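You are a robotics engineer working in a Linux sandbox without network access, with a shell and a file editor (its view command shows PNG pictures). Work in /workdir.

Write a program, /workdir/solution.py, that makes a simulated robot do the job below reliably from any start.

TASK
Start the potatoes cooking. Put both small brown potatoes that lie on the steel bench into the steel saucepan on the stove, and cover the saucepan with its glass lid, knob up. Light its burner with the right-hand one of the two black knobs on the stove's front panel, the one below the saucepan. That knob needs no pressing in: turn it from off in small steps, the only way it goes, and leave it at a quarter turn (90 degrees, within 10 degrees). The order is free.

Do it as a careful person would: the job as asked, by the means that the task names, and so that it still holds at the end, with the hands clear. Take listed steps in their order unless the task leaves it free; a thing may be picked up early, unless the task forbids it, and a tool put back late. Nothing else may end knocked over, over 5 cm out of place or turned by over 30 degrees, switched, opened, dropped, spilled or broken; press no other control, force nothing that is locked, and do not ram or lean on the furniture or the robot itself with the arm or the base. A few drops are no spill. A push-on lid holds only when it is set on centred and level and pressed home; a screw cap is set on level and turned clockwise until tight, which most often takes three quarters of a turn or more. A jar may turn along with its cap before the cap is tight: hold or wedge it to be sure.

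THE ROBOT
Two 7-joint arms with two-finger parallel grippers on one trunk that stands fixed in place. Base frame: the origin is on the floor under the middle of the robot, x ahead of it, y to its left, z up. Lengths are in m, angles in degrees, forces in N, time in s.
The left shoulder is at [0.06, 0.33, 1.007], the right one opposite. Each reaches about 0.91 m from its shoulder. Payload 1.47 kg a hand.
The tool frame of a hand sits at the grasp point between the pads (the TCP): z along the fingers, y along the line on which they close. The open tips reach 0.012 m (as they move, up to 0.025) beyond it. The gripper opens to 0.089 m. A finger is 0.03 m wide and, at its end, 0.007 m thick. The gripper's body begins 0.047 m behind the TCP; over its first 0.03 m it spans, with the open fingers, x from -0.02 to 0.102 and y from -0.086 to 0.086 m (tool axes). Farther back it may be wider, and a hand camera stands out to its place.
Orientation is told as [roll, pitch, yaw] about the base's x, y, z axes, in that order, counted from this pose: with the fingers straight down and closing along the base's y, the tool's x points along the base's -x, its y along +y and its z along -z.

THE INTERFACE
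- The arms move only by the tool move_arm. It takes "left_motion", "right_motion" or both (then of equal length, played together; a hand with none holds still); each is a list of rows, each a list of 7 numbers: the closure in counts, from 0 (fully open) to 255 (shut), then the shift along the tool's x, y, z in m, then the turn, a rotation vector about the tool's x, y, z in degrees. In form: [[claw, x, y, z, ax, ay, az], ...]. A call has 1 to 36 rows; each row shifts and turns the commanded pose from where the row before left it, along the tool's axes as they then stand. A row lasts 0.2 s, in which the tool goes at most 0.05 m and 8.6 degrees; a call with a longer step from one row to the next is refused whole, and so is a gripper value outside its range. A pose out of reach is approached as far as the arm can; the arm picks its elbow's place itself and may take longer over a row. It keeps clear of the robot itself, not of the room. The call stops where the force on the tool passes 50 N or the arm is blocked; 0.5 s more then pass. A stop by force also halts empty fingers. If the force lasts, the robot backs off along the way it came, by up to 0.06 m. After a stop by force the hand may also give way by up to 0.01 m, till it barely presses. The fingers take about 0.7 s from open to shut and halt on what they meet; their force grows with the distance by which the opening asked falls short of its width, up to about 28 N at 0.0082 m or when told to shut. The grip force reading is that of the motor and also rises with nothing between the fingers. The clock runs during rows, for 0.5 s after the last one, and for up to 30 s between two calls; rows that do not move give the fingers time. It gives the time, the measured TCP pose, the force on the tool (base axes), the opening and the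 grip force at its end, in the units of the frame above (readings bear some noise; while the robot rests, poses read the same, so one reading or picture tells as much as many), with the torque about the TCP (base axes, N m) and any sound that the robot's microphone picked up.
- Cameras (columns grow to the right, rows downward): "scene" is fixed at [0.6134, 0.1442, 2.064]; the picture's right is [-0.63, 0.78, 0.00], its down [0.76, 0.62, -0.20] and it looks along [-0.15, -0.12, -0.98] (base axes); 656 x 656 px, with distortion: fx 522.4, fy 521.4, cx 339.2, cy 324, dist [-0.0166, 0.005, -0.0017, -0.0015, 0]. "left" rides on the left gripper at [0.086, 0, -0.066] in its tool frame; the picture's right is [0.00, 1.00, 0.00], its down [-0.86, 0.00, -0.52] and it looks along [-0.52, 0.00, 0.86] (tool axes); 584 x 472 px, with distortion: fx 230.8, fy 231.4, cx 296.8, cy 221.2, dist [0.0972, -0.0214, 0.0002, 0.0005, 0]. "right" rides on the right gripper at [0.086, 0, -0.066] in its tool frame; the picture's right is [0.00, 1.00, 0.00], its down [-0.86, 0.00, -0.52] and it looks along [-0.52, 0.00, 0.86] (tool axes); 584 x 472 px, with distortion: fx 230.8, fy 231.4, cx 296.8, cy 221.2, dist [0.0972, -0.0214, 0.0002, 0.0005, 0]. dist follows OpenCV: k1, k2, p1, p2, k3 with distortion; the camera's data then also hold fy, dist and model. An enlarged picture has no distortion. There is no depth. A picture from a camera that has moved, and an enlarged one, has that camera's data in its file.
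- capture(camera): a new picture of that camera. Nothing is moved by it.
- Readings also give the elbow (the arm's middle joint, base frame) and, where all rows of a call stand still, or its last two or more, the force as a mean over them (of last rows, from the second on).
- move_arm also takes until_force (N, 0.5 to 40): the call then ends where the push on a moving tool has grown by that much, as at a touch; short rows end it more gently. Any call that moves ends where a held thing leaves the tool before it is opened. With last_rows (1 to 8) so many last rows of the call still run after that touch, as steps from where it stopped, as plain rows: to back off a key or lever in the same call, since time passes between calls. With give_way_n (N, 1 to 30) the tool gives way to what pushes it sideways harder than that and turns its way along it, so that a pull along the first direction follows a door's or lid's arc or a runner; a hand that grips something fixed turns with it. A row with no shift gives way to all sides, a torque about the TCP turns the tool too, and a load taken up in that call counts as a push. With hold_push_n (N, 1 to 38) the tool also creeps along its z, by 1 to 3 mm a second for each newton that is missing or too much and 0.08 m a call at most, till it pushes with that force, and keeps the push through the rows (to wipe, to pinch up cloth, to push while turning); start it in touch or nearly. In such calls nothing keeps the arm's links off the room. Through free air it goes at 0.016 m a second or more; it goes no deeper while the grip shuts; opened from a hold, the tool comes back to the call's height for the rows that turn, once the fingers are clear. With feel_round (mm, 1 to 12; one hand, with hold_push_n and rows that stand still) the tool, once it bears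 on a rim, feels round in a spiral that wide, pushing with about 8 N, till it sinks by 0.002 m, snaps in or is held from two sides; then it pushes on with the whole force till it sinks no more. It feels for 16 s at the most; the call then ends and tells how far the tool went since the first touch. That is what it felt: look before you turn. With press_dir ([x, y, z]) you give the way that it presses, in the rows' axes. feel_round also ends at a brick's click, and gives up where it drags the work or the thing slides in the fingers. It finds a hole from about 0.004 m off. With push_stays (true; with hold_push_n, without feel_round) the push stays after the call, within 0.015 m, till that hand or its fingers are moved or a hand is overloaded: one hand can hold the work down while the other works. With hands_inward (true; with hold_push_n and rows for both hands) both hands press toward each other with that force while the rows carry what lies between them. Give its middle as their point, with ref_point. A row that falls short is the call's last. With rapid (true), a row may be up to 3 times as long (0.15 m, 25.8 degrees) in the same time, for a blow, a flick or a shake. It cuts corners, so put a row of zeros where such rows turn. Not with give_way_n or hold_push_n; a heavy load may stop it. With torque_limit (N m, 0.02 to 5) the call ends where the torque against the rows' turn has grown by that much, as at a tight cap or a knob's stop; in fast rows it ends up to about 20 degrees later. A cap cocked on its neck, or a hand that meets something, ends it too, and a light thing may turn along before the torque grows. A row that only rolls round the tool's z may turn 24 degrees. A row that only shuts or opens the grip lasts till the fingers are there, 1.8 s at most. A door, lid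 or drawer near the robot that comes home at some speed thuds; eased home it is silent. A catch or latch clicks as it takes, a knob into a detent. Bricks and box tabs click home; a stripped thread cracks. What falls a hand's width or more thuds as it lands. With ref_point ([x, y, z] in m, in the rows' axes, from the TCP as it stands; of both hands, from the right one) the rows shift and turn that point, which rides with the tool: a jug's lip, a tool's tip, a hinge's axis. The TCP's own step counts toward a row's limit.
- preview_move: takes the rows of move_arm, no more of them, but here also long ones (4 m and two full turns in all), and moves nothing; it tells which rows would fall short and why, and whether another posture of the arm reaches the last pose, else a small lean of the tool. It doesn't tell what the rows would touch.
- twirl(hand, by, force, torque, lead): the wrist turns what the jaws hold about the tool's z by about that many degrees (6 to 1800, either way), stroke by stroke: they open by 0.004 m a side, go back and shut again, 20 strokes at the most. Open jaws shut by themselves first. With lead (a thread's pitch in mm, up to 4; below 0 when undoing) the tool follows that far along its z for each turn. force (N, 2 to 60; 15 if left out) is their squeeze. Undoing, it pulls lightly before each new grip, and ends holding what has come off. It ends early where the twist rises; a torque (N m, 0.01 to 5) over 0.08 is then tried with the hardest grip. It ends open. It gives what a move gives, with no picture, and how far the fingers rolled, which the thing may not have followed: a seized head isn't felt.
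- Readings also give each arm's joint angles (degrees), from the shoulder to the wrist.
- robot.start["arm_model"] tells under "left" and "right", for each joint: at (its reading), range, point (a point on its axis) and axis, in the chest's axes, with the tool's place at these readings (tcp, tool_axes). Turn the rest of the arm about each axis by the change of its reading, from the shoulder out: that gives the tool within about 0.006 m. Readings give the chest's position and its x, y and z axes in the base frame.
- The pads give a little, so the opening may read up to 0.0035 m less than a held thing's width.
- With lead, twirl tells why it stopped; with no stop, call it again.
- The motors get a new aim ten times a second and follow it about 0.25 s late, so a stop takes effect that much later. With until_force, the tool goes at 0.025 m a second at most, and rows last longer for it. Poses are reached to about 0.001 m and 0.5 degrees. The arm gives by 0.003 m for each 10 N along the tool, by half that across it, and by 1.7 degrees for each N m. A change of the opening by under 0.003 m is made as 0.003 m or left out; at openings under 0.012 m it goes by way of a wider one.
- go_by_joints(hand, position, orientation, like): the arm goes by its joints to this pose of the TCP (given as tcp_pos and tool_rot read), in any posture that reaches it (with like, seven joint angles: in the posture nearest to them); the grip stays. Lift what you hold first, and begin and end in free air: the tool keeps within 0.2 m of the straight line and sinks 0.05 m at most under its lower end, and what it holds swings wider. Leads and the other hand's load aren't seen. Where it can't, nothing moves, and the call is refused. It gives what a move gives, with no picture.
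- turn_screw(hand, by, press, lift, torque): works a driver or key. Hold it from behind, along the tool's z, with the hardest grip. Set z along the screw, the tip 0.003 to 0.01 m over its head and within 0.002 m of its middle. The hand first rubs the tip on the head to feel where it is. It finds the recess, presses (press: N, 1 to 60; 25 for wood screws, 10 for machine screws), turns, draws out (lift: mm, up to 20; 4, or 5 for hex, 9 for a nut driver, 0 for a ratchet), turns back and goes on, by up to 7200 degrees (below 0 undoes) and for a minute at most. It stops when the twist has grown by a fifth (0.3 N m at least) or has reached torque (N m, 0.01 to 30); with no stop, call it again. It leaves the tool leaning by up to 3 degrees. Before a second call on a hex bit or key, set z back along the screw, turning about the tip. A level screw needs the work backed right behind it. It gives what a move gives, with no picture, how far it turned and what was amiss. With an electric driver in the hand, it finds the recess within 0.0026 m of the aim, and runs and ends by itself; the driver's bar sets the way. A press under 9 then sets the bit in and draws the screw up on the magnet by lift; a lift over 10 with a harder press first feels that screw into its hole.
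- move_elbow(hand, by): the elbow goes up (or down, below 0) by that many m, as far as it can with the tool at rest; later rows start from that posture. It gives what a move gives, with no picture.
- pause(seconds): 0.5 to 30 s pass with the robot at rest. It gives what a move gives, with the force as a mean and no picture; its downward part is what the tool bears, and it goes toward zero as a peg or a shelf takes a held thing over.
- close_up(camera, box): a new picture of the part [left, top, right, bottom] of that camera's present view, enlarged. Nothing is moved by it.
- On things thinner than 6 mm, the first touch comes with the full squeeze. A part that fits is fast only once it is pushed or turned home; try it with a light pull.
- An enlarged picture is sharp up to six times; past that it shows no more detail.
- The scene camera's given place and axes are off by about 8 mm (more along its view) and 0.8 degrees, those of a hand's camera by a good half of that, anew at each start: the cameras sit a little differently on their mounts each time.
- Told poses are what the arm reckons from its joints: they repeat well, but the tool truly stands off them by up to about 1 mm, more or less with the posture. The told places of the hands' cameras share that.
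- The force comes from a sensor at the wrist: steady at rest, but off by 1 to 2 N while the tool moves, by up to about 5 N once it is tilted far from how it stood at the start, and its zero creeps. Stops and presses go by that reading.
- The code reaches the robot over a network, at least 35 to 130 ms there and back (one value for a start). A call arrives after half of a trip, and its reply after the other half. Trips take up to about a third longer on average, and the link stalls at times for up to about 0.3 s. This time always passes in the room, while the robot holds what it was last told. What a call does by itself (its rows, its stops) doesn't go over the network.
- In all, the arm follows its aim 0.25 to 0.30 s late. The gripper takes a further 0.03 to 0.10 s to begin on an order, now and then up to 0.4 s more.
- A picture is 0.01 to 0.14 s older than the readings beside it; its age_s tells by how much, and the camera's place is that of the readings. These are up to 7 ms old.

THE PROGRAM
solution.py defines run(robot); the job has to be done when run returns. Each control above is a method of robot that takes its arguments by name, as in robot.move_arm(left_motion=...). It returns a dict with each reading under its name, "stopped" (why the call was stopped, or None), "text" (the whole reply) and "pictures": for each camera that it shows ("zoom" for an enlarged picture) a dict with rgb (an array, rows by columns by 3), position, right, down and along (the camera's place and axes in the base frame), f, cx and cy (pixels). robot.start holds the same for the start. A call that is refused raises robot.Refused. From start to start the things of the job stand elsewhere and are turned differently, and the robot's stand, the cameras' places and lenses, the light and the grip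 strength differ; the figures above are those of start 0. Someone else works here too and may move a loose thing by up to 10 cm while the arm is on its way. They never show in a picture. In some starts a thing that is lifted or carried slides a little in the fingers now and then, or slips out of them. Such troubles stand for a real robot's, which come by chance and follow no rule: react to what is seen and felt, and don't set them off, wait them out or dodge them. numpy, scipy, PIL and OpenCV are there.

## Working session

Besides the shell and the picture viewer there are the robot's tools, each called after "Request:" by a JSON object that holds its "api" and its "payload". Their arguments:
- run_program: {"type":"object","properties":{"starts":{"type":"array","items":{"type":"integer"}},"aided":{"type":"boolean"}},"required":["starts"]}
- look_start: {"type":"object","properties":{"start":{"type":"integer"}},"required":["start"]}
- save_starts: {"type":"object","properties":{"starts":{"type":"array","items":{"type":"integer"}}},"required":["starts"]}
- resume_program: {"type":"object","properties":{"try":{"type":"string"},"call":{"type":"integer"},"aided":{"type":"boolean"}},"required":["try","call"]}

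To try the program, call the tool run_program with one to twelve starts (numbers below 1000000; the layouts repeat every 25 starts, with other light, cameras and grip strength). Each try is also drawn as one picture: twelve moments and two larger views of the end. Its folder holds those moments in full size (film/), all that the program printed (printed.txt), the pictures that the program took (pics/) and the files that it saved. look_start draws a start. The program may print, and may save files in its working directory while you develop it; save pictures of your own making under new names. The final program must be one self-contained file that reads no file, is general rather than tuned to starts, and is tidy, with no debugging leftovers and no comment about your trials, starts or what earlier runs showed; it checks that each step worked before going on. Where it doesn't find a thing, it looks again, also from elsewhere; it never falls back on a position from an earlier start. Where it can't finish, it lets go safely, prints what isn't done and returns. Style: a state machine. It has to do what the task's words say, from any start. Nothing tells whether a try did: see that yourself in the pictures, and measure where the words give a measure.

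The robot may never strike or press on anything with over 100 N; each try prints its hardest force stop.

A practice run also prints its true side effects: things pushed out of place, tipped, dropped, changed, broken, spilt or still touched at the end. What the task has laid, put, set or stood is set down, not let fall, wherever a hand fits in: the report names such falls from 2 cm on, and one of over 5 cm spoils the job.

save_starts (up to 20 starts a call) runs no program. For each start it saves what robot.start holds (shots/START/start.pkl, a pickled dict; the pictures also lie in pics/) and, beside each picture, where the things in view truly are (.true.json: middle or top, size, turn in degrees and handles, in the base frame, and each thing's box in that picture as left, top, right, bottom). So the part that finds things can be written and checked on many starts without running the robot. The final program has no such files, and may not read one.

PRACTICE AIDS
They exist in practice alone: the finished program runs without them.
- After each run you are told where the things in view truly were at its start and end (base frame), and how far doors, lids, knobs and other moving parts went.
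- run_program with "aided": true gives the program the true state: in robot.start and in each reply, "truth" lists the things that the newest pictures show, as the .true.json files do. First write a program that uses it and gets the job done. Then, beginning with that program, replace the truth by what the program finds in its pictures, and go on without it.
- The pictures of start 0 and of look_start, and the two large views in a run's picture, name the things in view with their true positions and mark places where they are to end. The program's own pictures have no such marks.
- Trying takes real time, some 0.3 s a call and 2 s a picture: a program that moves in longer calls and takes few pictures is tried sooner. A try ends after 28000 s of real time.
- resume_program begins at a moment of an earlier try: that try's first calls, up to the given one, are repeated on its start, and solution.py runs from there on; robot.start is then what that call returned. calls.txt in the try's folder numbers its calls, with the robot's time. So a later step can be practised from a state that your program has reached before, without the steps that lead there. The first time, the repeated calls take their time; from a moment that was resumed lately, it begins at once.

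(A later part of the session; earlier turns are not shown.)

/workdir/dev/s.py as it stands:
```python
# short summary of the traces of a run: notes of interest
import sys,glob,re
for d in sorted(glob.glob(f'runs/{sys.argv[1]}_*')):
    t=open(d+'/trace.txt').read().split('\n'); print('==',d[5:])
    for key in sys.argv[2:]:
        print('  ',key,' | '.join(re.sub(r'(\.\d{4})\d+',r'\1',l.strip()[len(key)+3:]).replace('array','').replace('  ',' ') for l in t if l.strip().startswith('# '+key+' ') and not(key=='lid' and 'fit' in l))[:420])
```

View /workdir/runs/011_start11/film.png

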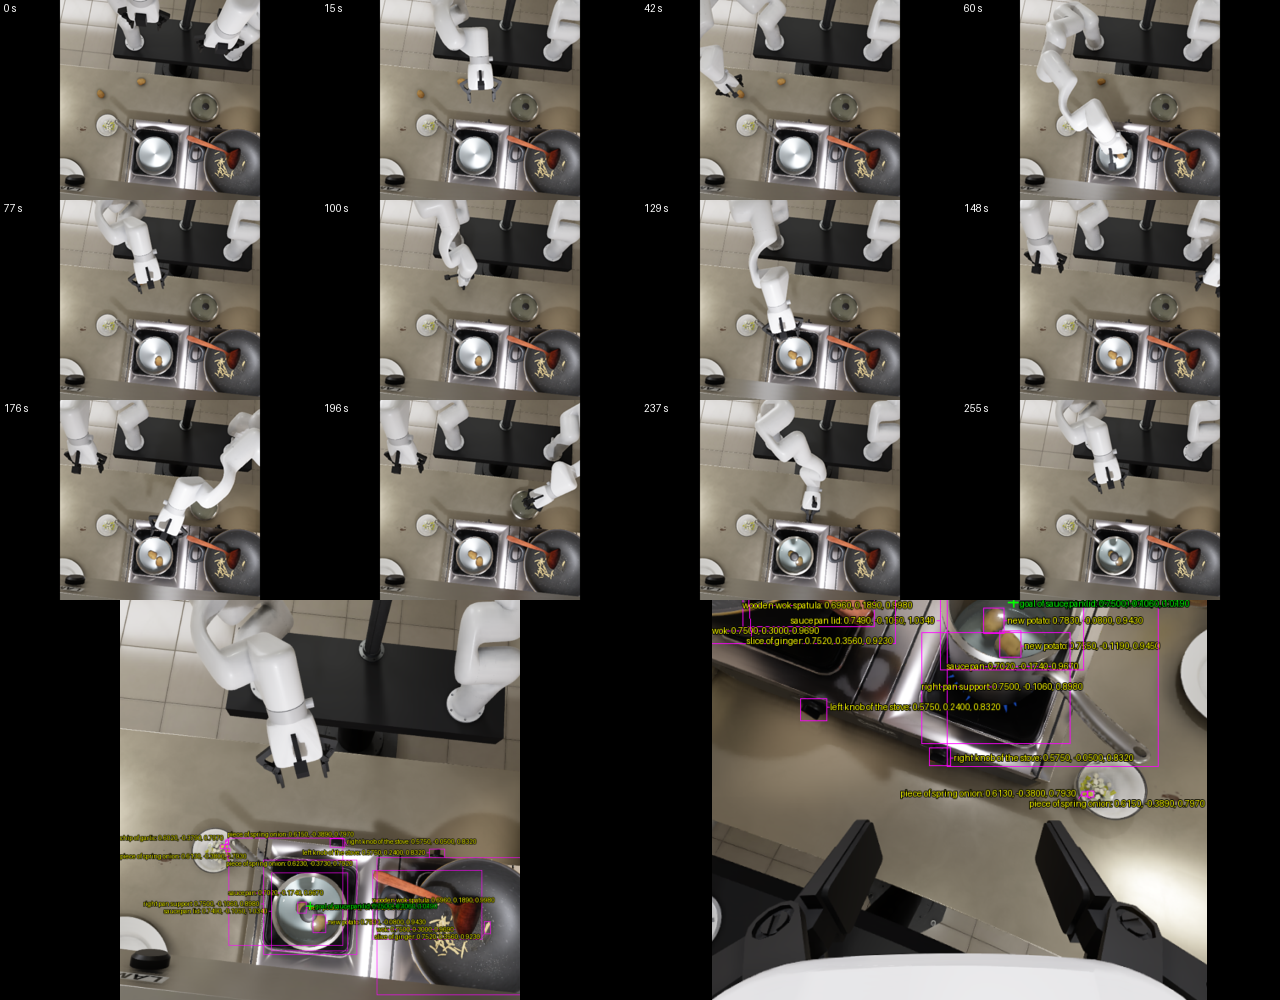

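```bash
cd /workdir; sed -n '/approach_lid/,/set_lid/p' runs/011_start11/trace.txt | grep -v capture | cut -c1-150 | head -32; python3 dev/s.py 011 short | cut -c1-150 | paste - -
```

```text
[62] approach_lid mo l t151.8 p[0.4348 0.1802 0.8934] r[0.3 42.1 135.1] q[68 -30 -54 168 14 -6 -49] F[3.4 -0.1 -2.6] T[-0.21 0.19 -0.25] w0.0888 
      # lid [0.459  0.157  0.8315] 1.5681597
[64] take_lid mo l t153.0 p[0.4374 0.179 0.8934] r[0.3 42.1 135.2] q[69 -30 -55 168 14 -6 -49] F[3.7 -0.1 -2.5] T[-0.19 0.24 -0.26] w0.0888 
[65] take_lid mo l t156.0 p[0.4564 0.1595 0.8438] r[0.3 42.1 135.2] q[107 -29 -90 164 13 -20 -52] F[3.8 0.0 -2.6] T[-0.22 0.25 -0.28] w0.0888 
      # lid fit [ 0.0005 -0.0003 -0.001 ] [-1.0351  1.0351] 1.539671
[67] take_lid mo l t158.7 p[0.4563 0.1597 0.8438] r[0.2 42.1 135.1] q[107 -29 -90 164 13 -20 -52] F[3.7 -0.1 -2.6] T[-0.22 0.22 -0.28] w0.0888 
[68] take_lid mo l t160.7 p[0.4563 0.1597 0.8441] r[0.2 42.2 135.1] q[107 -29 -90 164 13 -20 -52] F[3.8 -0.2 -2.5] T[-0.31 0.18 -0.19] w0.0404 
[69] take_lid mo l t162.4 p[0.4478 0.16 0.8788] r[0.3 41.9 135.1] q[85 -27 -67 165 14 -12 -48] F[3.8 0.0 -5.5] T[-0.2 0.26 -0.28] w0.0408 
[70] carry_lid mo l t164.0 p[0.4474 0.1575 0.9781] r[0.2 41.9 135.1] q[49 -33 -30 160 10 12 -36] F[3.4 0.0 -3.4] T[-0.25 0.18 -0.25] w0.0 STOP stopped
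[71] make_safe mo l t165.9 p[0.4237 0.1811 1.018] r[0.3 42.0 135.2] q[39 -44 -23 160 6 24 -33] F[3.5 -0.2 -2.5] T[-0.18 0.21 -0.25] w0.0 
[72] find_lid mo l t167.8 p[0.42 0.2701 1.1491] r[0.1 35.1 170.0] q[12 -48 -2 140 -2 53 1] F[2.6 1.2 -1.6] T[-0.18 0.17 -0.15] w0.0 
[73] find_lid mo l t169.4 p[0.4198 0.27 1.1496] r[0.0 35.2 170.0] q[12 -48 -2 140 -2 53 1] F[2.5 0.9 -1.7] T[-0.16 0.15 -0.11] w0.0888 
      # lid [0.4485 0.158  0.8315] 1.0875281
[75] sight_pan mo l t175.9 p[0.6553 -0.0756 1.1214] r[-0.2 49.9 162.6] q[15 20 26 88 -46 32 49] F[3.7 0.9 -2.1] T[-0.2 0.11 -0.21] w0.0888 
      # pan [ 0.7482 -0.1053  1.012 ] 0.45473048
[77] sight_pan mo l t180.1 p[0.4197 0.2702 1.1493] r[0.2 35.1 169.9] q[10 -48 -1 140 0 53 0] F[2.6 0.9 -1.2] T[-0.15 0.2 -0.12] w0.0888 
[78] approach_lid mo l t184.7 p[0.4325 0.1854 0.8926] r[0.1 41.9 120.1] q[70 -36 -62 163 15 8 -69] F[3.6 -0.6 -2.3] T[-0.15 0.3 -0.3] w0.0888 
      # lid [0.4505 0.155  0.8315] 1.4907368
[80] take_lid mo l t185.8 p[0.4349 0.1824 0.893] r[0.1 41.9 120.3] q[71 -35 -62 163 16 8 -69] F[3.6 -0.6 -2.5] T[-0.18 0.29 -0.28] w0.0888 
[81] take_lid mo l t188.8 p[0.4478 0.159 0.8433] r[0.1 41.9 120.2] q[99 -35 -86 160 18 -6 -74] F[3.6 -0.6 -2.6] T[-0.19 0.29 -0.29] w0.0888 
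      # lid fit [0.     0.     0.0015] [ 0.3451 -1.0353] 1.5467923
[83] take_lid mo l t192.0 p[0.4476 0.159 0.8432] r[0.1 41.9 120.2] q[99 -35 -86 161 18 -6 -74] F[3.5 -0.5 -2.7] T[-0.21 0.27 -0.28] w0.0888 
[84] take_lid mo l t193.8 p[0.4483 0.1582 0.8434] r[0.0 42.0 120.0] q[99 -35 -86 160 18 -6 -74] F[4.1 0.1 1.5] T[-0.34 0.56 -0.4] w0.0404 
[85] take_lid mo l t195.6 p[0.4471 0.1591 0.8789] r[0.0 41.8 120.1] q[85 -33 -72 160 18 2 -69] F[3.6 -0.3 -5.7] T[-0.22 0.29 -0.3] w0.0404 
[86] carry_lid mo l t204.6 p[0.7466 -0.1033 1.0924] r[0.0 42.0 147.5] q[20 46 26 50 -25 45 10] F[3.9 0.6 -5.3] T[-0.24 0.23 -0.25] w0.0404 
== 011_start10	   short 0.0023 | 0.0013 | 0.0076
== 011_start11	   short 0.0020 | 0.0013 | 0.0040
== 011_start12	   short 0.0008 | 0.0007 | 0.0078
== 011_start13	   short 0.0010 | 0.0014 | 0.0049
== 011_start14	   short 0.0011 | 0.0020 | 0.0057
== 011_start26	   short 0.0022 | 0.0008 | 0.0058
== 011_start29	   short 0.0024 | 0.0027 | 0.0062
== 011_start33	   short 0.0022 | 0.0017 | 0.0045
```

```bash
cd /workdir && wc -l src/*.py && cat build.sh && cat src/a_head.py src/b_vision.py
```

```text
  126 src/a_head.py
  250 src/b_vision.py
  166 src/c_model.py
  187 src/d_hand.py
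  209 src/e_plans.py
  463 src/f_job.py
 1401 total
cd /workdir; cat src/*.py > solution.py; [ "$1" = final ] || cat dev/wrap.py >> solution.py; python3 -m py_compile solution.py
"""Start the potatoes cooking: both potatoes into the saucepan, the lid on, the burner lit.

The right hand moves the potatoes and turns the knob, the left hand moves the lid. All places
come from the cameras. Moves are tried first on a model of the arm and the kitchen.
Lengths are in m, angles in degrees, places in the base frame.
"""
from collections import Counter, namedtuple
from contextlib import contextmanager
from itertools import combinations, product

import cv2
import numpy as np
from scipy.spatial.transform import Rotation

UP = np.array([0.0, 0.0, 1.0])
BENCH = 0.78                                    # height of the bench top
BENCH_DEPTH = 0.29                              # from its front edge to the stove's knobs

POTATO_HALF = np.array([0.0255, 0.020, 0.016])  # half its length, width and height

PAN_RIM = BENCH + 0.232                         # height of the rim, the pan being on its burner
PAN_FLOOR = BENCH + 0.146
PAN_RADIUS = 0.088
PAN_INSIDE = 0.081
PAN_HANDLE = 0.26                               # from the pan's middle to the handle's end

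LID_RADIUS = 0.0895
LID_WINDOW = 0.082                              # the inner edge of its steel band
LID_BAND = 0.010                                # heights over the lid's lowest edge
LID_GLASS = 0.033
LID_HEAD = 0.0515                               # the widest part of its knob
LID_HEAD_RADIUS = 0.0205
LID_SINK = 0.008                                # how far its flange goes down into the pan

KNOB_AXIS = BENCH + 0.052
KNOB_MARK = 0.0113                              # from the axis to the middle of the red mark
KNOB_BAR = 0.017                                # from the mark back to the knob's skirt
KNOB_PANEL = 0.025                              # from the mark back to the panel
KNOB_GOAL = 90.0

BOWL_RIM = BENCH + 0.059
BOWL_RADIUS = 0.064


class Trouble(Exception):
    """A step did not work; the state machine decides whether to try again."""


# ---------------------------------------------------------------- geometry

Pose = namedtuple("Pose", "place axes")


def turn(axes, *angles):
    return Rotation.from_euler(axes, np.squeeze(angles), degrees=True).as_matrix()


def hand_axes(heading, tilt, roll=0.0):
    """Tool axes whose fingers lean from straight down toward the heading, the camera on top."""
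    return turn("ZY", heading, -tilt) @ np.diag([1.0, -1.0, -1.0]) @ turn("z", roll)


def level(heading):
    return turn("z", heading)[:, 0]


def heading_of(vector):
    return np.degrees(np.arctan2(vector[1], vector[0]))


def apart(a, b):
    """Distance as seen from above."""
    return np.hypot(a[..., 0] - b[..., 0], a[..., 1] - b[..., 1])


def at_height(place, height):
    return np.array([place[0], place[1], height])


def shifted(pose, by):
    return Pose(pose.place + by, pose.axes)


def lean_of(pose):
    """The angle between a pose's z axis and the upright."""
    return np.degrees(np.arccos(np.clip(pose.axes[2, 2], -1, 1)))


def raised(pose, by):
    return Pose(pose.place + by * UP, pose.axes)


def drawn_back(pose, by):
    return Pose(pose.place - by * pose.axes[:, 2], pose.axes)


def between(start, goal, step, step_angle):
    """Evenly spaced poses on the straight way to the goal, which is the last of them."""
    shift = goal.place - start.place
    twist = Rotation.from_matrix(start.axes.T @ goal.axes).as_rotvec()
    count = int(max(np.linalg.norm(shift) / step, np.degrees(np.linalg.norm(twist)) / step_angle)) + 1
    return [Pose(start.place + share * shift, start.axes @ Rotation.from_rotvec(share * twist).as_matrix())
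            for share in np.arange(1, count + 1) / count]


def alike(a, b, shift, angle):
    """Whether two poses differ by less than this shift and this angle."""
    return len(between(a, b, shift, angle)) == 1


def lattice(middle, span, step):
    """Points about a middle, out to the span along each axis, as an array with one index an axis."""
    counts = [round(reach / step) for reach in span]
    lines = [c + step * np.arange(-n, n + 1) for c, n in zip(middle, counts)]
    return np.stack(np.meshgrid(*lines, indexing="ij"), -1)


def grid_search(score, middle, stages):
    """Maximise score(places, step) over ever finer lattices; give the place and its score."""
    for span, step in stages:
        places = lattice(middle, span, step).reshape(-1, len(span))
        values = score(places, step)
        middle = places[values.argmax()]
    return middle, values.max()


# ---------------------------------------------------------------- vision

CIRCLE = np.array([level(angle) for angle in range(0, 360, 6)])
Potato = namedtuple("Potato", "place heading area contrast")


class View:
    """A picture with its camera; shift corrects the camera's place, along its own axes."""

    def __init__(self, picture, shift=(0.0, 0.0, 0.0)):
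        self.rgb = cv2.GaussianBlur(picture["rgb"].astype(np.float32), (0, 0), 0.7)
        self.grey = np.log(self.rgb.mean(2) + 12)
        self.axes = np.array([picture["right"], picture["down"], picture["along"]], float)
        self.origin = np.array(picture["position"]) + np.array(shift) @ self.axes
        self.focal = np.array([picture["f"], picture.get("fy", picture["f"])])
        self.middle = np.array([picture["cx"], picture["cy"]])
        self.dist = np.array(picture.get("dist", np.zeros(5)), float)

    def project(self, points):
        local = (points - self.origin) @ self.axes.T
        depth = np.maximum(local[..., 2], 1e-3)
        x, y = local[..., 0] / depth, local[..., 1] / depth
        k1, k2, p1, p2, k3 = self.dist
        r2 = np.minimum(x * x + y * y, 4.0)
        gain = 1 + r2 * (k1 + r2 * (k2 + r2 * k3))
        bent = [x * gain + 2 * p1 * x * y + p2 * (r2 + 2 * x * x),
                y * gain + 2 * p2 * x * y + p1 * (r2 + 2 * y * y)]
        return np.stack(bent, -1) * self.focal + self.middle

    def sample(self, image, points):
        """The image's values where an array (rows, columns, 3) of points appears; NaN outside."""
        pixels = np.clip(self.project(points), -9, 9999).astype(np.float32)
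        return cv2.remap(image, pixels, None, cv2.INTER_LINEAR, borderValue=[np.nan] * 4)

    def brighter(self, points, offsets):
        """By how much the picture is brighter at points + offsets than at points - offsets."""
        step = self.sample(self.grey, points + offsets) - self.sample(self.grey, points - offsets)
        return np.nan_to_num(step)

    def rays(self, pixels):
        flat = ((np.array(pixels, float) - self.middle) / self.focal).reshape(-1, 1, 2)
        flat = cv2.undistortPoints(flat, np.eye(3), self.dist).reshape(-1, 2)
        return np.c_[flat, np.ones(len(flat))] @ self.axes

    def on_plane(self, pixels, point, normal):
        rays = self.rays(pixels)
        return self.origin + rays * ((point - self.origin) @ normal / (rays @ normal))[:, None]


def camera_shift(views, poses):
    """How far a hand's camera sits off its told place, from the outline of its open fingers."""
    edges = [((0.016, 0.0520, -0.003), (0.016, 0.0520, 0.009), (0, 1, 0)),
             ((0.016, 0.0530, -0.024), (0.016, 0.0530, -0.008), (0, 1, 0)),
             ((-0.011, 0.0444, 0.0114), (0.011, 0.0444, 0.0114), (0, 0, 1)),
             ((-0.0135, 0.0444, -0.021), (-0.0135, 0.0444, 0.008), (-2, 0, 0)),
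             ((0.016, 0.0475, 0.0114), (0.016, 0.0505, 0.0114), (0, 0, 1))]
    sides = [(1, 1, 1), (1, -1, 1)]
    outline = np.vstack([np.linspace(a, b, 8) * side for a, b, _ in edges for side in sides])
    outward = np.vstack([np.tile(n, (8, 1)) * side for _, _, n in edges for side in sides])

    def score(shifts, step):
        steps = [view.brighter(place + outline @ axes.T - (shifts @ view.axes)[:, None],
                               outward @ axes.T * max(step, 0.0005))
                 for view, (place, axes) in zip(views, poses)]
        return np.tanh(1.5 * np.array(steps)).mean((0, 2))

    stages = [([0.0135] * 3, 0.0015), ([0.002] * 3, 0.0005), ([0.0006] * 3, 0.0002)]
    return grid_search(score, np.zeros(3), stages)[0]


def rim_score(view, places, radius, step):
    """How well level circles about the places follow edges, of either sign, in the view."""
    gap = max(0.7 * step, 0.0008)
    points = places[:, None] + radius * CIRCLE
    across = np.tanh(4 * abs(view.brighter(points, gap * CIRCLE)))
    along = np.tanh(4 * abs(view.brighter(points, gap * np.cross(UP, CIRCLE))))
    return (across - along).mean(1)


def disc_score(view, places, step):
    """How much darker than their surroundings discs like the lid's knob about the places are."""
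    points = places[:, None] + LID_HEAD_RADIUS * CIRCLE[::2]
    return np.tanh(2 * view.brighter(points, max(step, 0.001) * CIRCLE[::2])).mean(1)


def find_pan(views, near, span):
    """Roughly where all the views show the saucepan's rim."""
    def score(places, step):
        return np.min([rim_score(view, places, PAN_RADIUS, step) for view in views], 0)

    return grid_search(score, at_height(near, PAN_RIM), [((*span, 0), 0.005)])[0]


def fit_pan(view, near, span):
    """The middle of the saucepan's rim, seen from close by, and how clearly it shows."""
    stages = [((span, span, 0), 0.001), ((0.001, 0.001, 0), 0.0005)]
    return grid_search(lambda places, step: rim_score(view, places, PAN_RADIUS, step), near, stages)


def pan_has_moved(view, pan):
    """Whether the view shows the saucepan's rim much better at another place than at this one."""
    place, clarity = fit_pan(view, find_pan([view], pan, (0.11, 0.11)), 0.008)
    return apart(place, pan) > 0.010 and clarity > max(0.25, 1.5 * fit_pan(view, pan, 0.005)[1])


def find_handle(views, pan):
    """The level direction of the pan's handle: a smooth streak that looks alike in two views."""
    ways = np.array([level(angle) for angle in range(360)])
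    outward = np.linspace(0.10, PAN_HANDLE, 40)
    rise = np.interp(outward, [0.09, 0.18, 0.26], [-0.030, -0.006, -0.002])
    spines = pan + ways[:, None] * outward[:, None] + rise[:, None] * UP
    strips = spines[:, :, None] + np.cross(UP, ways)[:, None, None] * np.linspace(-0.014, 0.014, 15)[:, None]
    grey = np.array([view.sample(view.grey, strips.reshape(360, -1, 3)) for view in views])
    grey = grey.reshape(2, *strips.shape[:3])
    across = np.nan_to_num(np.tanh(8 * np.diff(grey, axis=3)))
    along = np.nan_to_num(np.tanh(4 * np.diff(grey, axis=2)))
    alike = across.prod(0).mean((1, 2))
    streaky = abs(across.mean(2)).mean((0, 2))
    return ways[(alike + streaky - abs(along[..., 3:-3]).mean((0, 2, 3))).argmax()]


def find_bowl(views, near, span):
    """The middle of the white bowl's rim, or None."""
    def evidence(view, places, step):
        white = view.sample(view.grey, places[:, None] + 0.05 * CIRCLE[::4]) - np.median(view.grey)
        return rim_score(view, places, BOWL_RADIUS, step) + 0.3 * np.tanh(3 * np.nan_to_num(white)).mean(1)

    place, value = grid_search(lambda *search: np.mean([evidence(view, *search) for view in views], 0),
                               at_height(near, BOWL_RIM), [((*span, 0), 0.005)])
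    return place if value > 0.3 else None


def find_lid(view, near, span):
    """The middle of a level lid's knob, a dark disc over a steel band, and how clearly it shows."""
    def score(places, step):
        band = places - (LID_HEAD - LID_BAND) * UP
        edges = sum(rim_score(view, band, radius, step) for radius in (LID_RADIUS, LID_WINDOW))
        return edges + 0.5 * disc_score(view, places, step)

    return grid_search(score, near, [((*span, 0), 0.005), ((0.006, 0.006, 0), 0.0015)])


def fit_lid(view, near, span=0.014):
    """The pose of a lid seen from close above, at the middle of its knob, and how clearly it shows."""
    def poses(values):
        """Values are the knob's place and how far the band has swung out from under it."""
        up = np.c_[-values[:, 3:], np.full(len(values), LID_HEAD - LID_BAND)]
        up /= np.linalg.norm(up, axis=1, keepdims=True)
        ahead = np.cross((0, 1, 0), up)
        ahead /= np.linalg.norm(ahead, axis=1, keepdims=True)
        return values[:, None, :3], np.stack([ahead, np.cross(up, ahead), up], 1)

    def score(values, step):
        heads, axes = poses(values)
        gap, outward, around = max(0.7 * step, 0.0006), CIRCLE @ axes, np.cross(UP, CIRCLE) @ axes
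        total = np.tanh(2 * view.brighter(heads + LID_HEAD_RADIUS * outward, gap * outward))
        for radius in (LID_RADIUS, LID_WINDOW):
            edge = heads - (LID_HEAD - LID_BAND) * axes[:, None, 2] + radius * outward
            total += (np.tanh(4 * abs(view.brighter(edge, gap * outward)))
                      - np.tanh(4 * abs(view.brighter(edge, gap * around))))
        return total.mean(1)

    head, _ = grid_search(lambda places, step: disc_score(view, places, step), near,
                          [((span, span, 0), 0.002), ((0.002, 0.002, 0), 0.0005)])
    stages = [((0, 0, 0.009, 0.012, 0.012), 0.001), ([0.002] * 5, 0.001), ([0.001] * 5, 0.0005),
              ([0.00025] * 5, 0.00025)]
    values, clarity = grid_search(score, np.r_[head, 0, 0], stages)
    return Pose(values[:3], poses(values[None])[1][0].T), clarity


def find_potatoes(view, near, span):
    """Potato-sized yellow-brown blobs on the level of near, the clearest first."""
    step = 0.002
    grid = lattice(near, (*span, 0), step)[:, :, 0]
    rgb = view.sample(view.rgb, grid)
    unseen = np.isnan(rgb[..., 0])
    rgb = np.nan_to_num(rgb)
    warmth = cv2.GaussianBlur(np.log((rgb[..., 0] + 30) / (rgb[..., 2] + 30)), (0, 0), 0.8)
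    disc = cv2.getStructuringElement(cv2.MORPH_ELLIPSE, (33, 33))
    lifted = cv2.morphologyEx(warmth, cv2.MORPH_TOPHAT, disc)
    count, patches = cv2.connectedComponents((lifted > 0.15).astype(np.uint8))
    found = []
    for patch in range(1, count):
        inside = patches == patch
        if inside.sum() * step ** 2 < 0.0007:
            continue
        peak = np.percentile(lifted[inside], 90)
        blob = (inside & (lifted > 0.55 * peak)).astype(np.uint8)
        blob = cv2.morphologyEx(blob, cv2.MORPH_OPEN, np.ones((5, 5), np.uint8))
        red, green, blue = np.log(rgb[inside].mean(0) + 8)
        if red - green > 0.52 * (red - blue) or red - green < 0.12 * (red - blue):
            continue
        pieces, labels = cv2.connectedComponents(blob)
        for piece in range(1, pieces):
            mask = labels == piece
            cut_off = unseen[cv2.dilate(mask.astype(np.uint8), None) > 0].any()
            if not cut_off:
                found += shape_potatoes(view, grid[mask], step, peak)
    return sorted(found, key=lambda potato: -potato.contrast)


def shape_potatoes(view, points, step, contrast):
    """Read a blob as one potato, as two that touch, or as none."""
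    place = points.mean(0)
    slant = (place - view.origin)[:2] / (view.origin[2] - place[2])
    spread = np.cov(points[:, :2].T) - np.outer(slant, slant) * POTATO_HALF[2] ** 2 / 4
    moments, ways = np.linalg.eigh(spread)
    width, length = 4 * np.sqrt(np.maximum(moments, 1e-9))
    area = np.pi / 4 * width * length
    if width < 0.022 or length < 0.034 or width > 0.062 or length > 0.125:
        return []
    if length < 0.070:
        return [Potato(place, heading_of(ways[:, 1]), area, contrast)]
    ahead = (points - place)[:, :2] @ ways[:, 1] > 0
    halves = [shape_potatoes(view, half, step, contrast) for half in (points[ahead], points[~ahead])]
    return halves[0] + halves[1] if all(halves) else []


def red_marks(view):
    """Pixels of the small red marks on black in a view, each as an array (n, 2), the largest first."""
    red, green, blue = np.moveaxis(view.rgb, 2, 0)
    redness = (red - green) - np.maximum(green - blue, 0)
    count, labels = cv2.connectedComponents(((redness > 14) & (red > 1.45 * green)).astype(np.uint8))
    marks = []
    for label in range(1, count):
        inside = labels == label
        around = cv2.dilate(inside.astype(np.uint8), None, iterations=5) > 0
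        if inside.sum() >= 8 and np.median(green[around & ~inside]) < 75:
            rows, columns = np.nonzero(inside & (redness > 0.4 * redness[inside].max()))
            marks.append(np.c_[columns, rows])
    return sorted(marks, key=len, reverse=True)


def upright_marks(view, near, reach):
    """Places of the marks of knobs that are off, within reach of near, the largest first."""
    places = [view.on_plane(mark, (KNOB_AXIS + KNOB_MARK) * UP, UP).mean(0) for mark in red_marks(view)]
    return [place for place in places if apart(place, near) < reach]


def knob_angle(view, knob):
    """How far the knob's mark is turned to the left from upright, or None if it does not show."""
    for mark in red_marks(view):
        points = (view.on_plane(mark, knob.place, knob.axes[:, 0]) - knob.place) @ knob.axes[:, 1:]
        spread, ways = np.linalg.eigh(np.cov(points.T))
        if np.linalg.norm(points.mean(0)) < 2 * KNOB_MARK and spread[1] > 0.002 ** 2:
            left, up = ways[:, 1] * np.sign(ways[:, 1] @ points.mean(0))
            return np.degrees(np.arctan2(left, up))
    return None
```

```bash
cd /workdir && cat src/c_model.py src/d_hand.py
```

```text
# ---------------------------------------------------------------- models of the robot and the kitchen

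OPEN = 0.0888                                   # the gripper's full opening
WRIST_REACH = 0.640                             # from the shoulder, the elbow all but straight


def finger_swing(width):
    return np.arcsin((width / 2 - 0.009) / 0.055)


def finger_tip(width):
    """How far the tips reach beyond the TCP at this opening."""
    return 0.055 * np.cos(finger_swing(width)) - 0.030


def hand_points(*widths):
    """Points on the hand's outer edges at these openings, in tool axes."""
    lines = [[(-.020, .048, -.047), (-.022, .050, -.100), (-.020, .044, -.147), (-.020, .040, -.190)],
             [(.028, .048, -.047), (.028, .050, -.100), (.025, .044, -.147), (.020, .040, -.190)],
             [(-.020, .017, -.047), (-.030, .017, -.080), (-.056, .017, -.080), (-.056, .017, -.115),
              (-.038, .017, -.147), (-.038, .017, -.190)],
             [(.028, .014, -.047), (.035, .014, -.110), (.072, .014, -.078), (.092, .014, -.062),
              (.108, .014, -.082), (.088, .014, -.100), (.038, .014, -.130)]]
    for width, side in product(widths, (-1, 1)):
        pad, tip, swing = width / 2, finger_tip(width), finger_swing(width) + 0.40
        knuckle = (.008, .035 + .057 * np.sin(swing), -.091 + .057 * np.cos(swing))
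        finger = [(0, pad, tip), (.016, pad, tip), (.016, pad + .007, tip), (.016, pad + .008, tip - .038),
                  (.012, pad + .020, tip - .043), knuckle, (.008, .040, -.095)]
        lines.append(np.array(finger) * (side, 1, 1))
    half = np.vstack([np.linspace(a, b, int(np.linalg.norm(np.subtract(a, b)) / 0.012) + 2)
                      for line in lines for a, b in zip(line, line[1:])])
    return np.vstack([half, half * (1, -1, 1)])


def wrist_stretch(shoulder, places, axes):
    """The least distance from the shoulder to the wrist with the TCP at these places."""
    behind = places - 0.247 * axes[:, 2] - shoulder
    lengthwise = behind @ axes[:, 2]
    return np.hypot(lengthwise, np.sqrt((behind ** 2).sum(-1) - lengthwise ** 2) - 0.076)


class Chain:
    """The kinematics of one arm, joint angles in radians."""

    def __init__(self, model, chest):
        self.rest = np.radians(model["at"])
        self.limits = np.radians(model["range"]).T
        self.points = np.array(model["point"]) + chest
        self.directions = np.array(model["axis"])
        self.tool = Pose(np.array(model["tcp"]) + chest, np.array(model["tool_axes"]).T)
        self.shoulder = self.points[0]

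    def forward(self, joints):
        """The tool's pose, and a point on each joint's axis with the axis' direction."""
        turns = Rotation.from_rotvec(self.directions * (joints - self.rest)[:, None]).as_matrix()
        axes, shift, points, directions = np.eye(3), np.zeros(3), [], []
        for point, direction, turned in zip(self.points, self.directions, turns):
            points.append(axes @ point + shift)
            directions.append(axes @ direction)
            shift, axes = shift + axes @ (point - turned @ point), axes @ turned
        tool = Pose(axes @ self.tool.place + shift, axes @ self.tool.axes)
        return tool, np.array(points), np.array(directions)

    def reach(self, joints, goal):
        """The nearest joint angles that put the tool at the goal, or None."""
        for _ in range(25):
            tool, points, directions = self.forward(joints)
            twist = Rotation.from_matrix(goal.axes @ tool.axes.T).as_rotvec()
            error = np.r_[goal.place - tool.place, 0.3 * twist]
            if np.linalg.norm(error) < 0.0005:
                within = (joints > self.limits[0] + 0.06) & (joints < self.limits[1] - 0.06)
                return joints if within.all() else None
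            jacobian = np.c_[np.cross(directions, tool.place - points), 0.3 * directions].T
            ease = 0.2 * (np.clip(joints, self.limits[0] + 0.35, self.limits[1] - 0.35) - joints)
            damped = jacobian @ jacobian.T + 1e-4 * np.eye(6)
            change = ease + jacobian.T @ np.linalg.solve(damped, error - jacobian @ ease)
            joints = joints + change * min(1.0, 0.3 / abs(change).max())
        return None

    def balls(self, joints):
        """Middles and radii of balls that enclose the arm from the elbow to the flange."""
        tool, points, _ = self.forward(joints)
        forearm = np.linspace(points[3], points[4], 5)
        flange = tool.place - np.outer([0.20, 0.24], tool.axes[:, 2])
        return np.vstack([forearm, flange]), np.array([0.09, 0.08, 0.07, 0.07, 0.075, 0.05, 0.05])


def from_box(points, low, high):
    """Signed distance from a box."""
    beyond = np.maximum(np.array(low) - points, points - np.array(high))
    return np.linalg.norm(np.maximum(beyond, 0), axis=-1) + np.minimum(beyond.max(-1), 0)


def from_ring(points, middle, outer, low, high, inner=-1.0):
    """Signed distance from an upright cylinder, which is hollow if it has an inner radius."""
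    flat = np.stack([apart(points, middle), points[..., 2]], -1)
    return from_box(flat, (inner, low), (outer, high))


class Kitchen:
    """What has been found so far, and how much room it leaves."""

    def __init__(self, shoulders):
        self.shoulders = shoulders
        self.knob = None        # pose of the right knob: on its axis at the mark, x into the stove
        self.pan = None         # middle of the rim
        self.handle = None      # direction of the pan's handle
        self.bowl = None
        self.lid = None         # middle of its knob
        self.potatoes = []      # those outside the pan
        self.in_pan = []

    def remove(self, thing):
        self.potatoes = [potato for potato in self.potatoes if potato is not thing]
        self.lid = None if self.lid is thing else self.lid

    @contextmanager
    def lacking(self, thing):
        """Plan for a while as if this potato or the lid had been picked up."""
        kept = self.potatoes, self.lid
        self.remove(thing)
        yield
        self.potatoes, self.lid = kept

    def from_edge(self, points):
        """How far in from the bench's front edge the points lie."""
        return (points - self.knob.place) @ self.knob.axes[:, 0] + BENCH_DEPTH

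    def from_pan(self, points):
        return from_ring(points, self.pan, PAN_RADIUS, BENCH + 0.1, PAN_RIM, PAN_INSIDE)

    def from_potatoes_in_pan(self, points):
        gaps = [np.linalg.norm((points - potato.place) * (1, 1, 1.35), axis=-1) - POTATO_HALF[:2].mean()
                for potato in self.in_pan]
        return np.min(gaps + [np.ones(points.shape[:-1])], 0)

    def room(self, points, without=()):
        """Distance of each point from the nearest thing but the bench top and those named."""
        gaps = [from_ring(points, shoulder, 0.07, 0.7, 1.08) for shoulder in self.shoulders]
        if self.knob is not None:
            local = (points - at_height(self.knob.place, BENCH)) @ self.knob.axes
            stove = from_box(local, (KNOB_PANEL, -0.22, 0), (0.45, 0.52, 0.108))
            other_burner = from_box(local, (KNOB_PANEL - 0.01, 0.07, 0.1), (0.45, 0.60, 0.265))
            wall = 0.635 - local[..., 1]
            other_knob = from_box(local, (0, 0.268, 0.03), (0.03, 0.312, 0.074))
            gaps += [stove, other_burner, wall, other_knob]
            if "knob" not in without:
                gaps.append(from_box(local, (0, -0.005, 0.032), (0.03, 0.005, 0.072)))
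                gaps.append(from_box(local, (KNOB_BAR - 0.001, -0.021, 0.031), (0.03, 0.021, 0.073)))
        if self.pan is not None:
            gaps.append(self.from_pan(points))
        if self.handle is not None:
            local = (points - self.pan) @ turn("z", heading_of(self.handle))
            gaps.append(from_box(local, (PAN_RADIUS + 0.015, -0.014, -0.04), (PAN_HANDLE, 0.014, -0.008)))
            gaps.append(from_box(local, (0.16, -0.014, -0.03), (PAN_HANDLE + 0.005, 0.014, 0.007)))
        if self.bowl is not None:
            gaps.append(from_ring(points, self.bowl, BOWL_RADIUS + 0.003, BENCH, BOWL_RIM))
        if self.lid is not None and "lid" not in without:
            foot = self.lid[2] - LID_HEAD
            gaps.append(from_ring(points, self.lid, LID_RADIUS, foot, foot + LID_GLASS))
            gaps.append(from_ring(points, self.lid, LID_HEAD_RADIUS, foot, self.lid[2] + 0.007))
        gaps += [np.linalg.norm(points - potato.place, axis=-1) - POTATO_HALF[0]
                 for potato in self.potatoes if id(potato) not in without]
        return np.min(gaps, 0)


# ---------------------------------------------------------------- the hands

FINGERS_DOWN = np.diag([-1.0, 1.0, -1.0])       # the tool axes that are told as no turn at all
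Way = namedtuple("Way", "stops joints")
HOMES = {"left": (Pose(np.array([0.42, 0.27, 1.15]), hand_axes(-10, 35)), [10, -48, 0, 140, 0, 53, 0]),
         "right": (Pose(np.array([0.45, -0.15, 1.14]), hand_axes(20, 40)), [60, -43, -26, 140, -39, 44, 34])}
ASIDE = {"left": Pose(np.array([0.38, 0.40, 1.17]), hand_axes(0, 25)),
         "right": Pose(np.array([0.40, -0.42, 1.17]), hand_axes(0, 25))}


class Hand:
    """One arm with its gripper and its camera."""

    def __init__(self, robot, name, kitchen):
        self.robot, self.name, self.kitchen = robot, name, kitchen
        self.reading = robot.start
        self.chain = Chain(robot.start["arm_model"][name], np.array(robot.start["chest position"]))
        self.home, self.posture = HOMES[name]
        self.aim = self.pose                    # the pose last commanded
        self.claw = 0
        self.load = np.zeros((0, 3))            # points on the thing held, in tool axes
        self.samples = [(View(robot.start["pictures"][name]), self.pose)]
        self.shift = camera_shift(*zip(*self.samples))

    def told(self, what):
        return np.array(self.reading[f"{self.name}_{what}"], float)

    @property
    def pose(self):
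        return Pose(self.told("tcp_pos"), turn("xyz", *self.told("tool_rot")) @ FINGERS_DOWN)

    @property
    def width(self):
        return float(self.told("grip_width"))

    @property
    def here(self):
        return Way([self.pose], np.radians(self.told("joint angles")))

    # seeing

    def look(self):
        """A new picture; the first few with open fingers also serve to place the camera."""
        picture = self.robot.capture(camera=self.name)["pictures"][self.name]
        if self.width > OPEN - 0.001 and len(self.samples) < 4:
            self.samples.append((View(picture), self.pose))
            self.shift = camera_shift(*zip(*self.samples))
        return View(picture, self.shift)

    def look_closer(self, view, point, radius):
        """An enlarged picture of what lies within the radius of a point in the present view."""
        size = np.array(view.rgb.shape[1::-1])
        half = np.clip(view.focal[0] * radius / np.linalg.norm(point - view.origin), 40, size[1] / 2)
        middle = np.clip(view.project(point), half, size - half)
        box = [int(edge) for edge in (*(middle - half), *(middle + half))]
        return View(self.robot.close_up(camera=self.name, box=box)["pictures"]["zoom"], self.shift)

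    # planning

    def room(self, pose, body, without=()):
        """The room that points riding with the tool have at a pose."""
        points = pose.place + body @ pose.axes.T
        return min(self.kitchen.room(points, without).min(), points[:, 2].min() - BENCH)

    def rehearse(self, way, stops, body, margin, without=()):
        """The way continued through the stops, or None if that is out of reach or too tight."""
        if way is None:
            return None
        pose, joints = way.stops[-1], way.joints
        for stop in stops:
            for pose in between(pose, stop, 0.015, 6):
                joints = self.chain.reach(joints, pose)
                if joints is None or self.room(pose, body, without) < margin:
                    return None
                balls, radii = self.chain.balls(joints)
                gaps = np.minimum(self.kitchen.room(balls), balls[:, 2] - BENCH)
                if (gaps < radii).any():
                    return None
        return Way(way.stops + stops, joints)

    def route(self, way, goal, body):
        """The way continued to the goal: straight, over things or round by home; else None."""
        if way is None:
            return None
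        start = way.stops[-1]
        margin = min(0.025, self.room(start, body) - 0.003, max(0.8 * self.room(goal, body), 0))
        detours = [[]]
        for height in BENCH + np.array([0.12, 0.2, 0.34]):
            detours.append([raised(end, height - end.place[2]) for end in (start, goal)
                            if end.place[2] < height])
        detours += [[self.home], [raised(start, 0.1), self.home, raised(goal, 0.1)]]
        ways = (self.rehearse(way, stops + [goal], body, margin) for stops in detours)
        return next(filter(None, ways), None)

    def body(self, *widths):
        """Points on the hand, as it is or at these openings, and on what it holds."""
        return np.vstack([hand_points(*widths or [self.width]), self.load])

    # moving

    def play(self, rows, aim, **options):
        """Run rows that lead to this aim; tell whether all of them ran."""
        for first in range(0, len(rows), 36):
            motion = {f"{self.name}_motion": rows[first:first + 36]}
            self.reading = self.robot.move_arm(**motion, **options)
            if self.reading["stopped"]:
                self.aim = self.pose
                return False
        self.aim = aim
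        return True

    def glide(self, stops, step=0.03, **options):
        """Go straight through the stops; tell whether nothing stopped the hand."""
        rows, last = [], self.aim
        for stop in stops:
            for pose in between(last, stop, step, 7):
                twist = Rotation.from_matrix(last.axes.T @ pose.axes).as_rotvec(degrees=True)
                rows.append([self.claw, *((pose.place - last.place) @ last.axes).tolist(), *twist.tolist()])
                last = pose
        return self.play(rows, last, **options)

    def follow(self, stops, step=0.03):
        """Go through the stops in free air and arrive."""
        for remaining in (stops, stops[-1:]):
            if not self.glide(remaining, step):
                raise Trouble(f"the {self.name} arm was stopped: {self.reading['stopped']}")
            miss = np.linalg.norm(self.pose.place - stops[-1].place)
            if miss < 0.004:
                return
            self.aim = self.pose
        raise Trouble(f"the {self.name} arm fell short by {miss:.3f} m")

    def feel(self, goal, force, step=0.005):
        """Go straight toward the goal till the hand meets this force; tell how much way is left."""
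        start = self.aim
        if not self.glide([goal], step, until_force=force) and "row's line" in self.reading["stopped"]:
            here = self.pose.place
            self.aim = min(between(start, goal, 0.0002, 7), key=lambda pose: np.linalg.norm(pose.place - here))
        return np.linalg.norm(self.pose.place - goal.place)

    def go(self, goal, step=0.03):
        if alike(self.pose, goal, 0.003, 1.5):
            return
        way = self.route(self.here, goal, self.body())
        if way is None:
            raise Trouble(f"the {self.name} arm has no free way to {goal.place.round(3)}")
        self.follow(way.stops[1:], step)

    def go_home(self):
        """Go to the home pose and take the posture from which the work is planned."""
        pose, height = self.pose, self.home.place[2] + 0.02
        if pose.place[2] < height - 0.005:
            part_way = Pose(at_height((3 * pose.place + self.home.place) / 4, height), pose.axes)
            self.go(self.home if self.route(self.here, self.home, self.body()) else part_way)
        if abs(self.told("joint angles") - self.posture).max() > 15:
            angles = Rotation.from_matrix(self.home.axes @ FINGERS_DOWN).as_euler("xyz", degrees=True)
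            self.reading = self.robot.go_by_joints(hand=self.name, position=self.home.place.tolist(),
                                                   orientation=angles.tolist(), like=self.posture)
            self.aim = self.pose if self.reading["stopped"] else self.home

    def go_aside(self):
        if np.linalg.norm(self.pose.place - ASIDE[self.name].place) > 0.02:
            self.go_home()
            self.go(ASIDE[self.name])

    def grip(self, width):
        claw = int(round(255 * (1 - min(width, OPEN) / OPEN)))
        if claw != self.claw or abs(self.width - width) > 0.003:
            self.claw = claw
            self.play([[claw, 0, 0, 0, 0, 0, 0]], self.aim)

    def let_go(self, play):
        """Open by this much more than the thing's width."""
        self.load = self.load[:0]
        self.grip(self.width + play)

    def holds(self):
        return len(self.load) > 0 and self.width > 0.015

    def draw_back(self):
        """Draw the fingers back from whatever they are at, if there is room for that."""
        goal = drawn_back(raised(self.pose, 0.003), 0.05)
        body = self.body()
        if self.rehearse(self.here, [goal], body, min(self.room(self.pose, body), 0) - 0.004):
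            self.glide([goal], 0.01)
```

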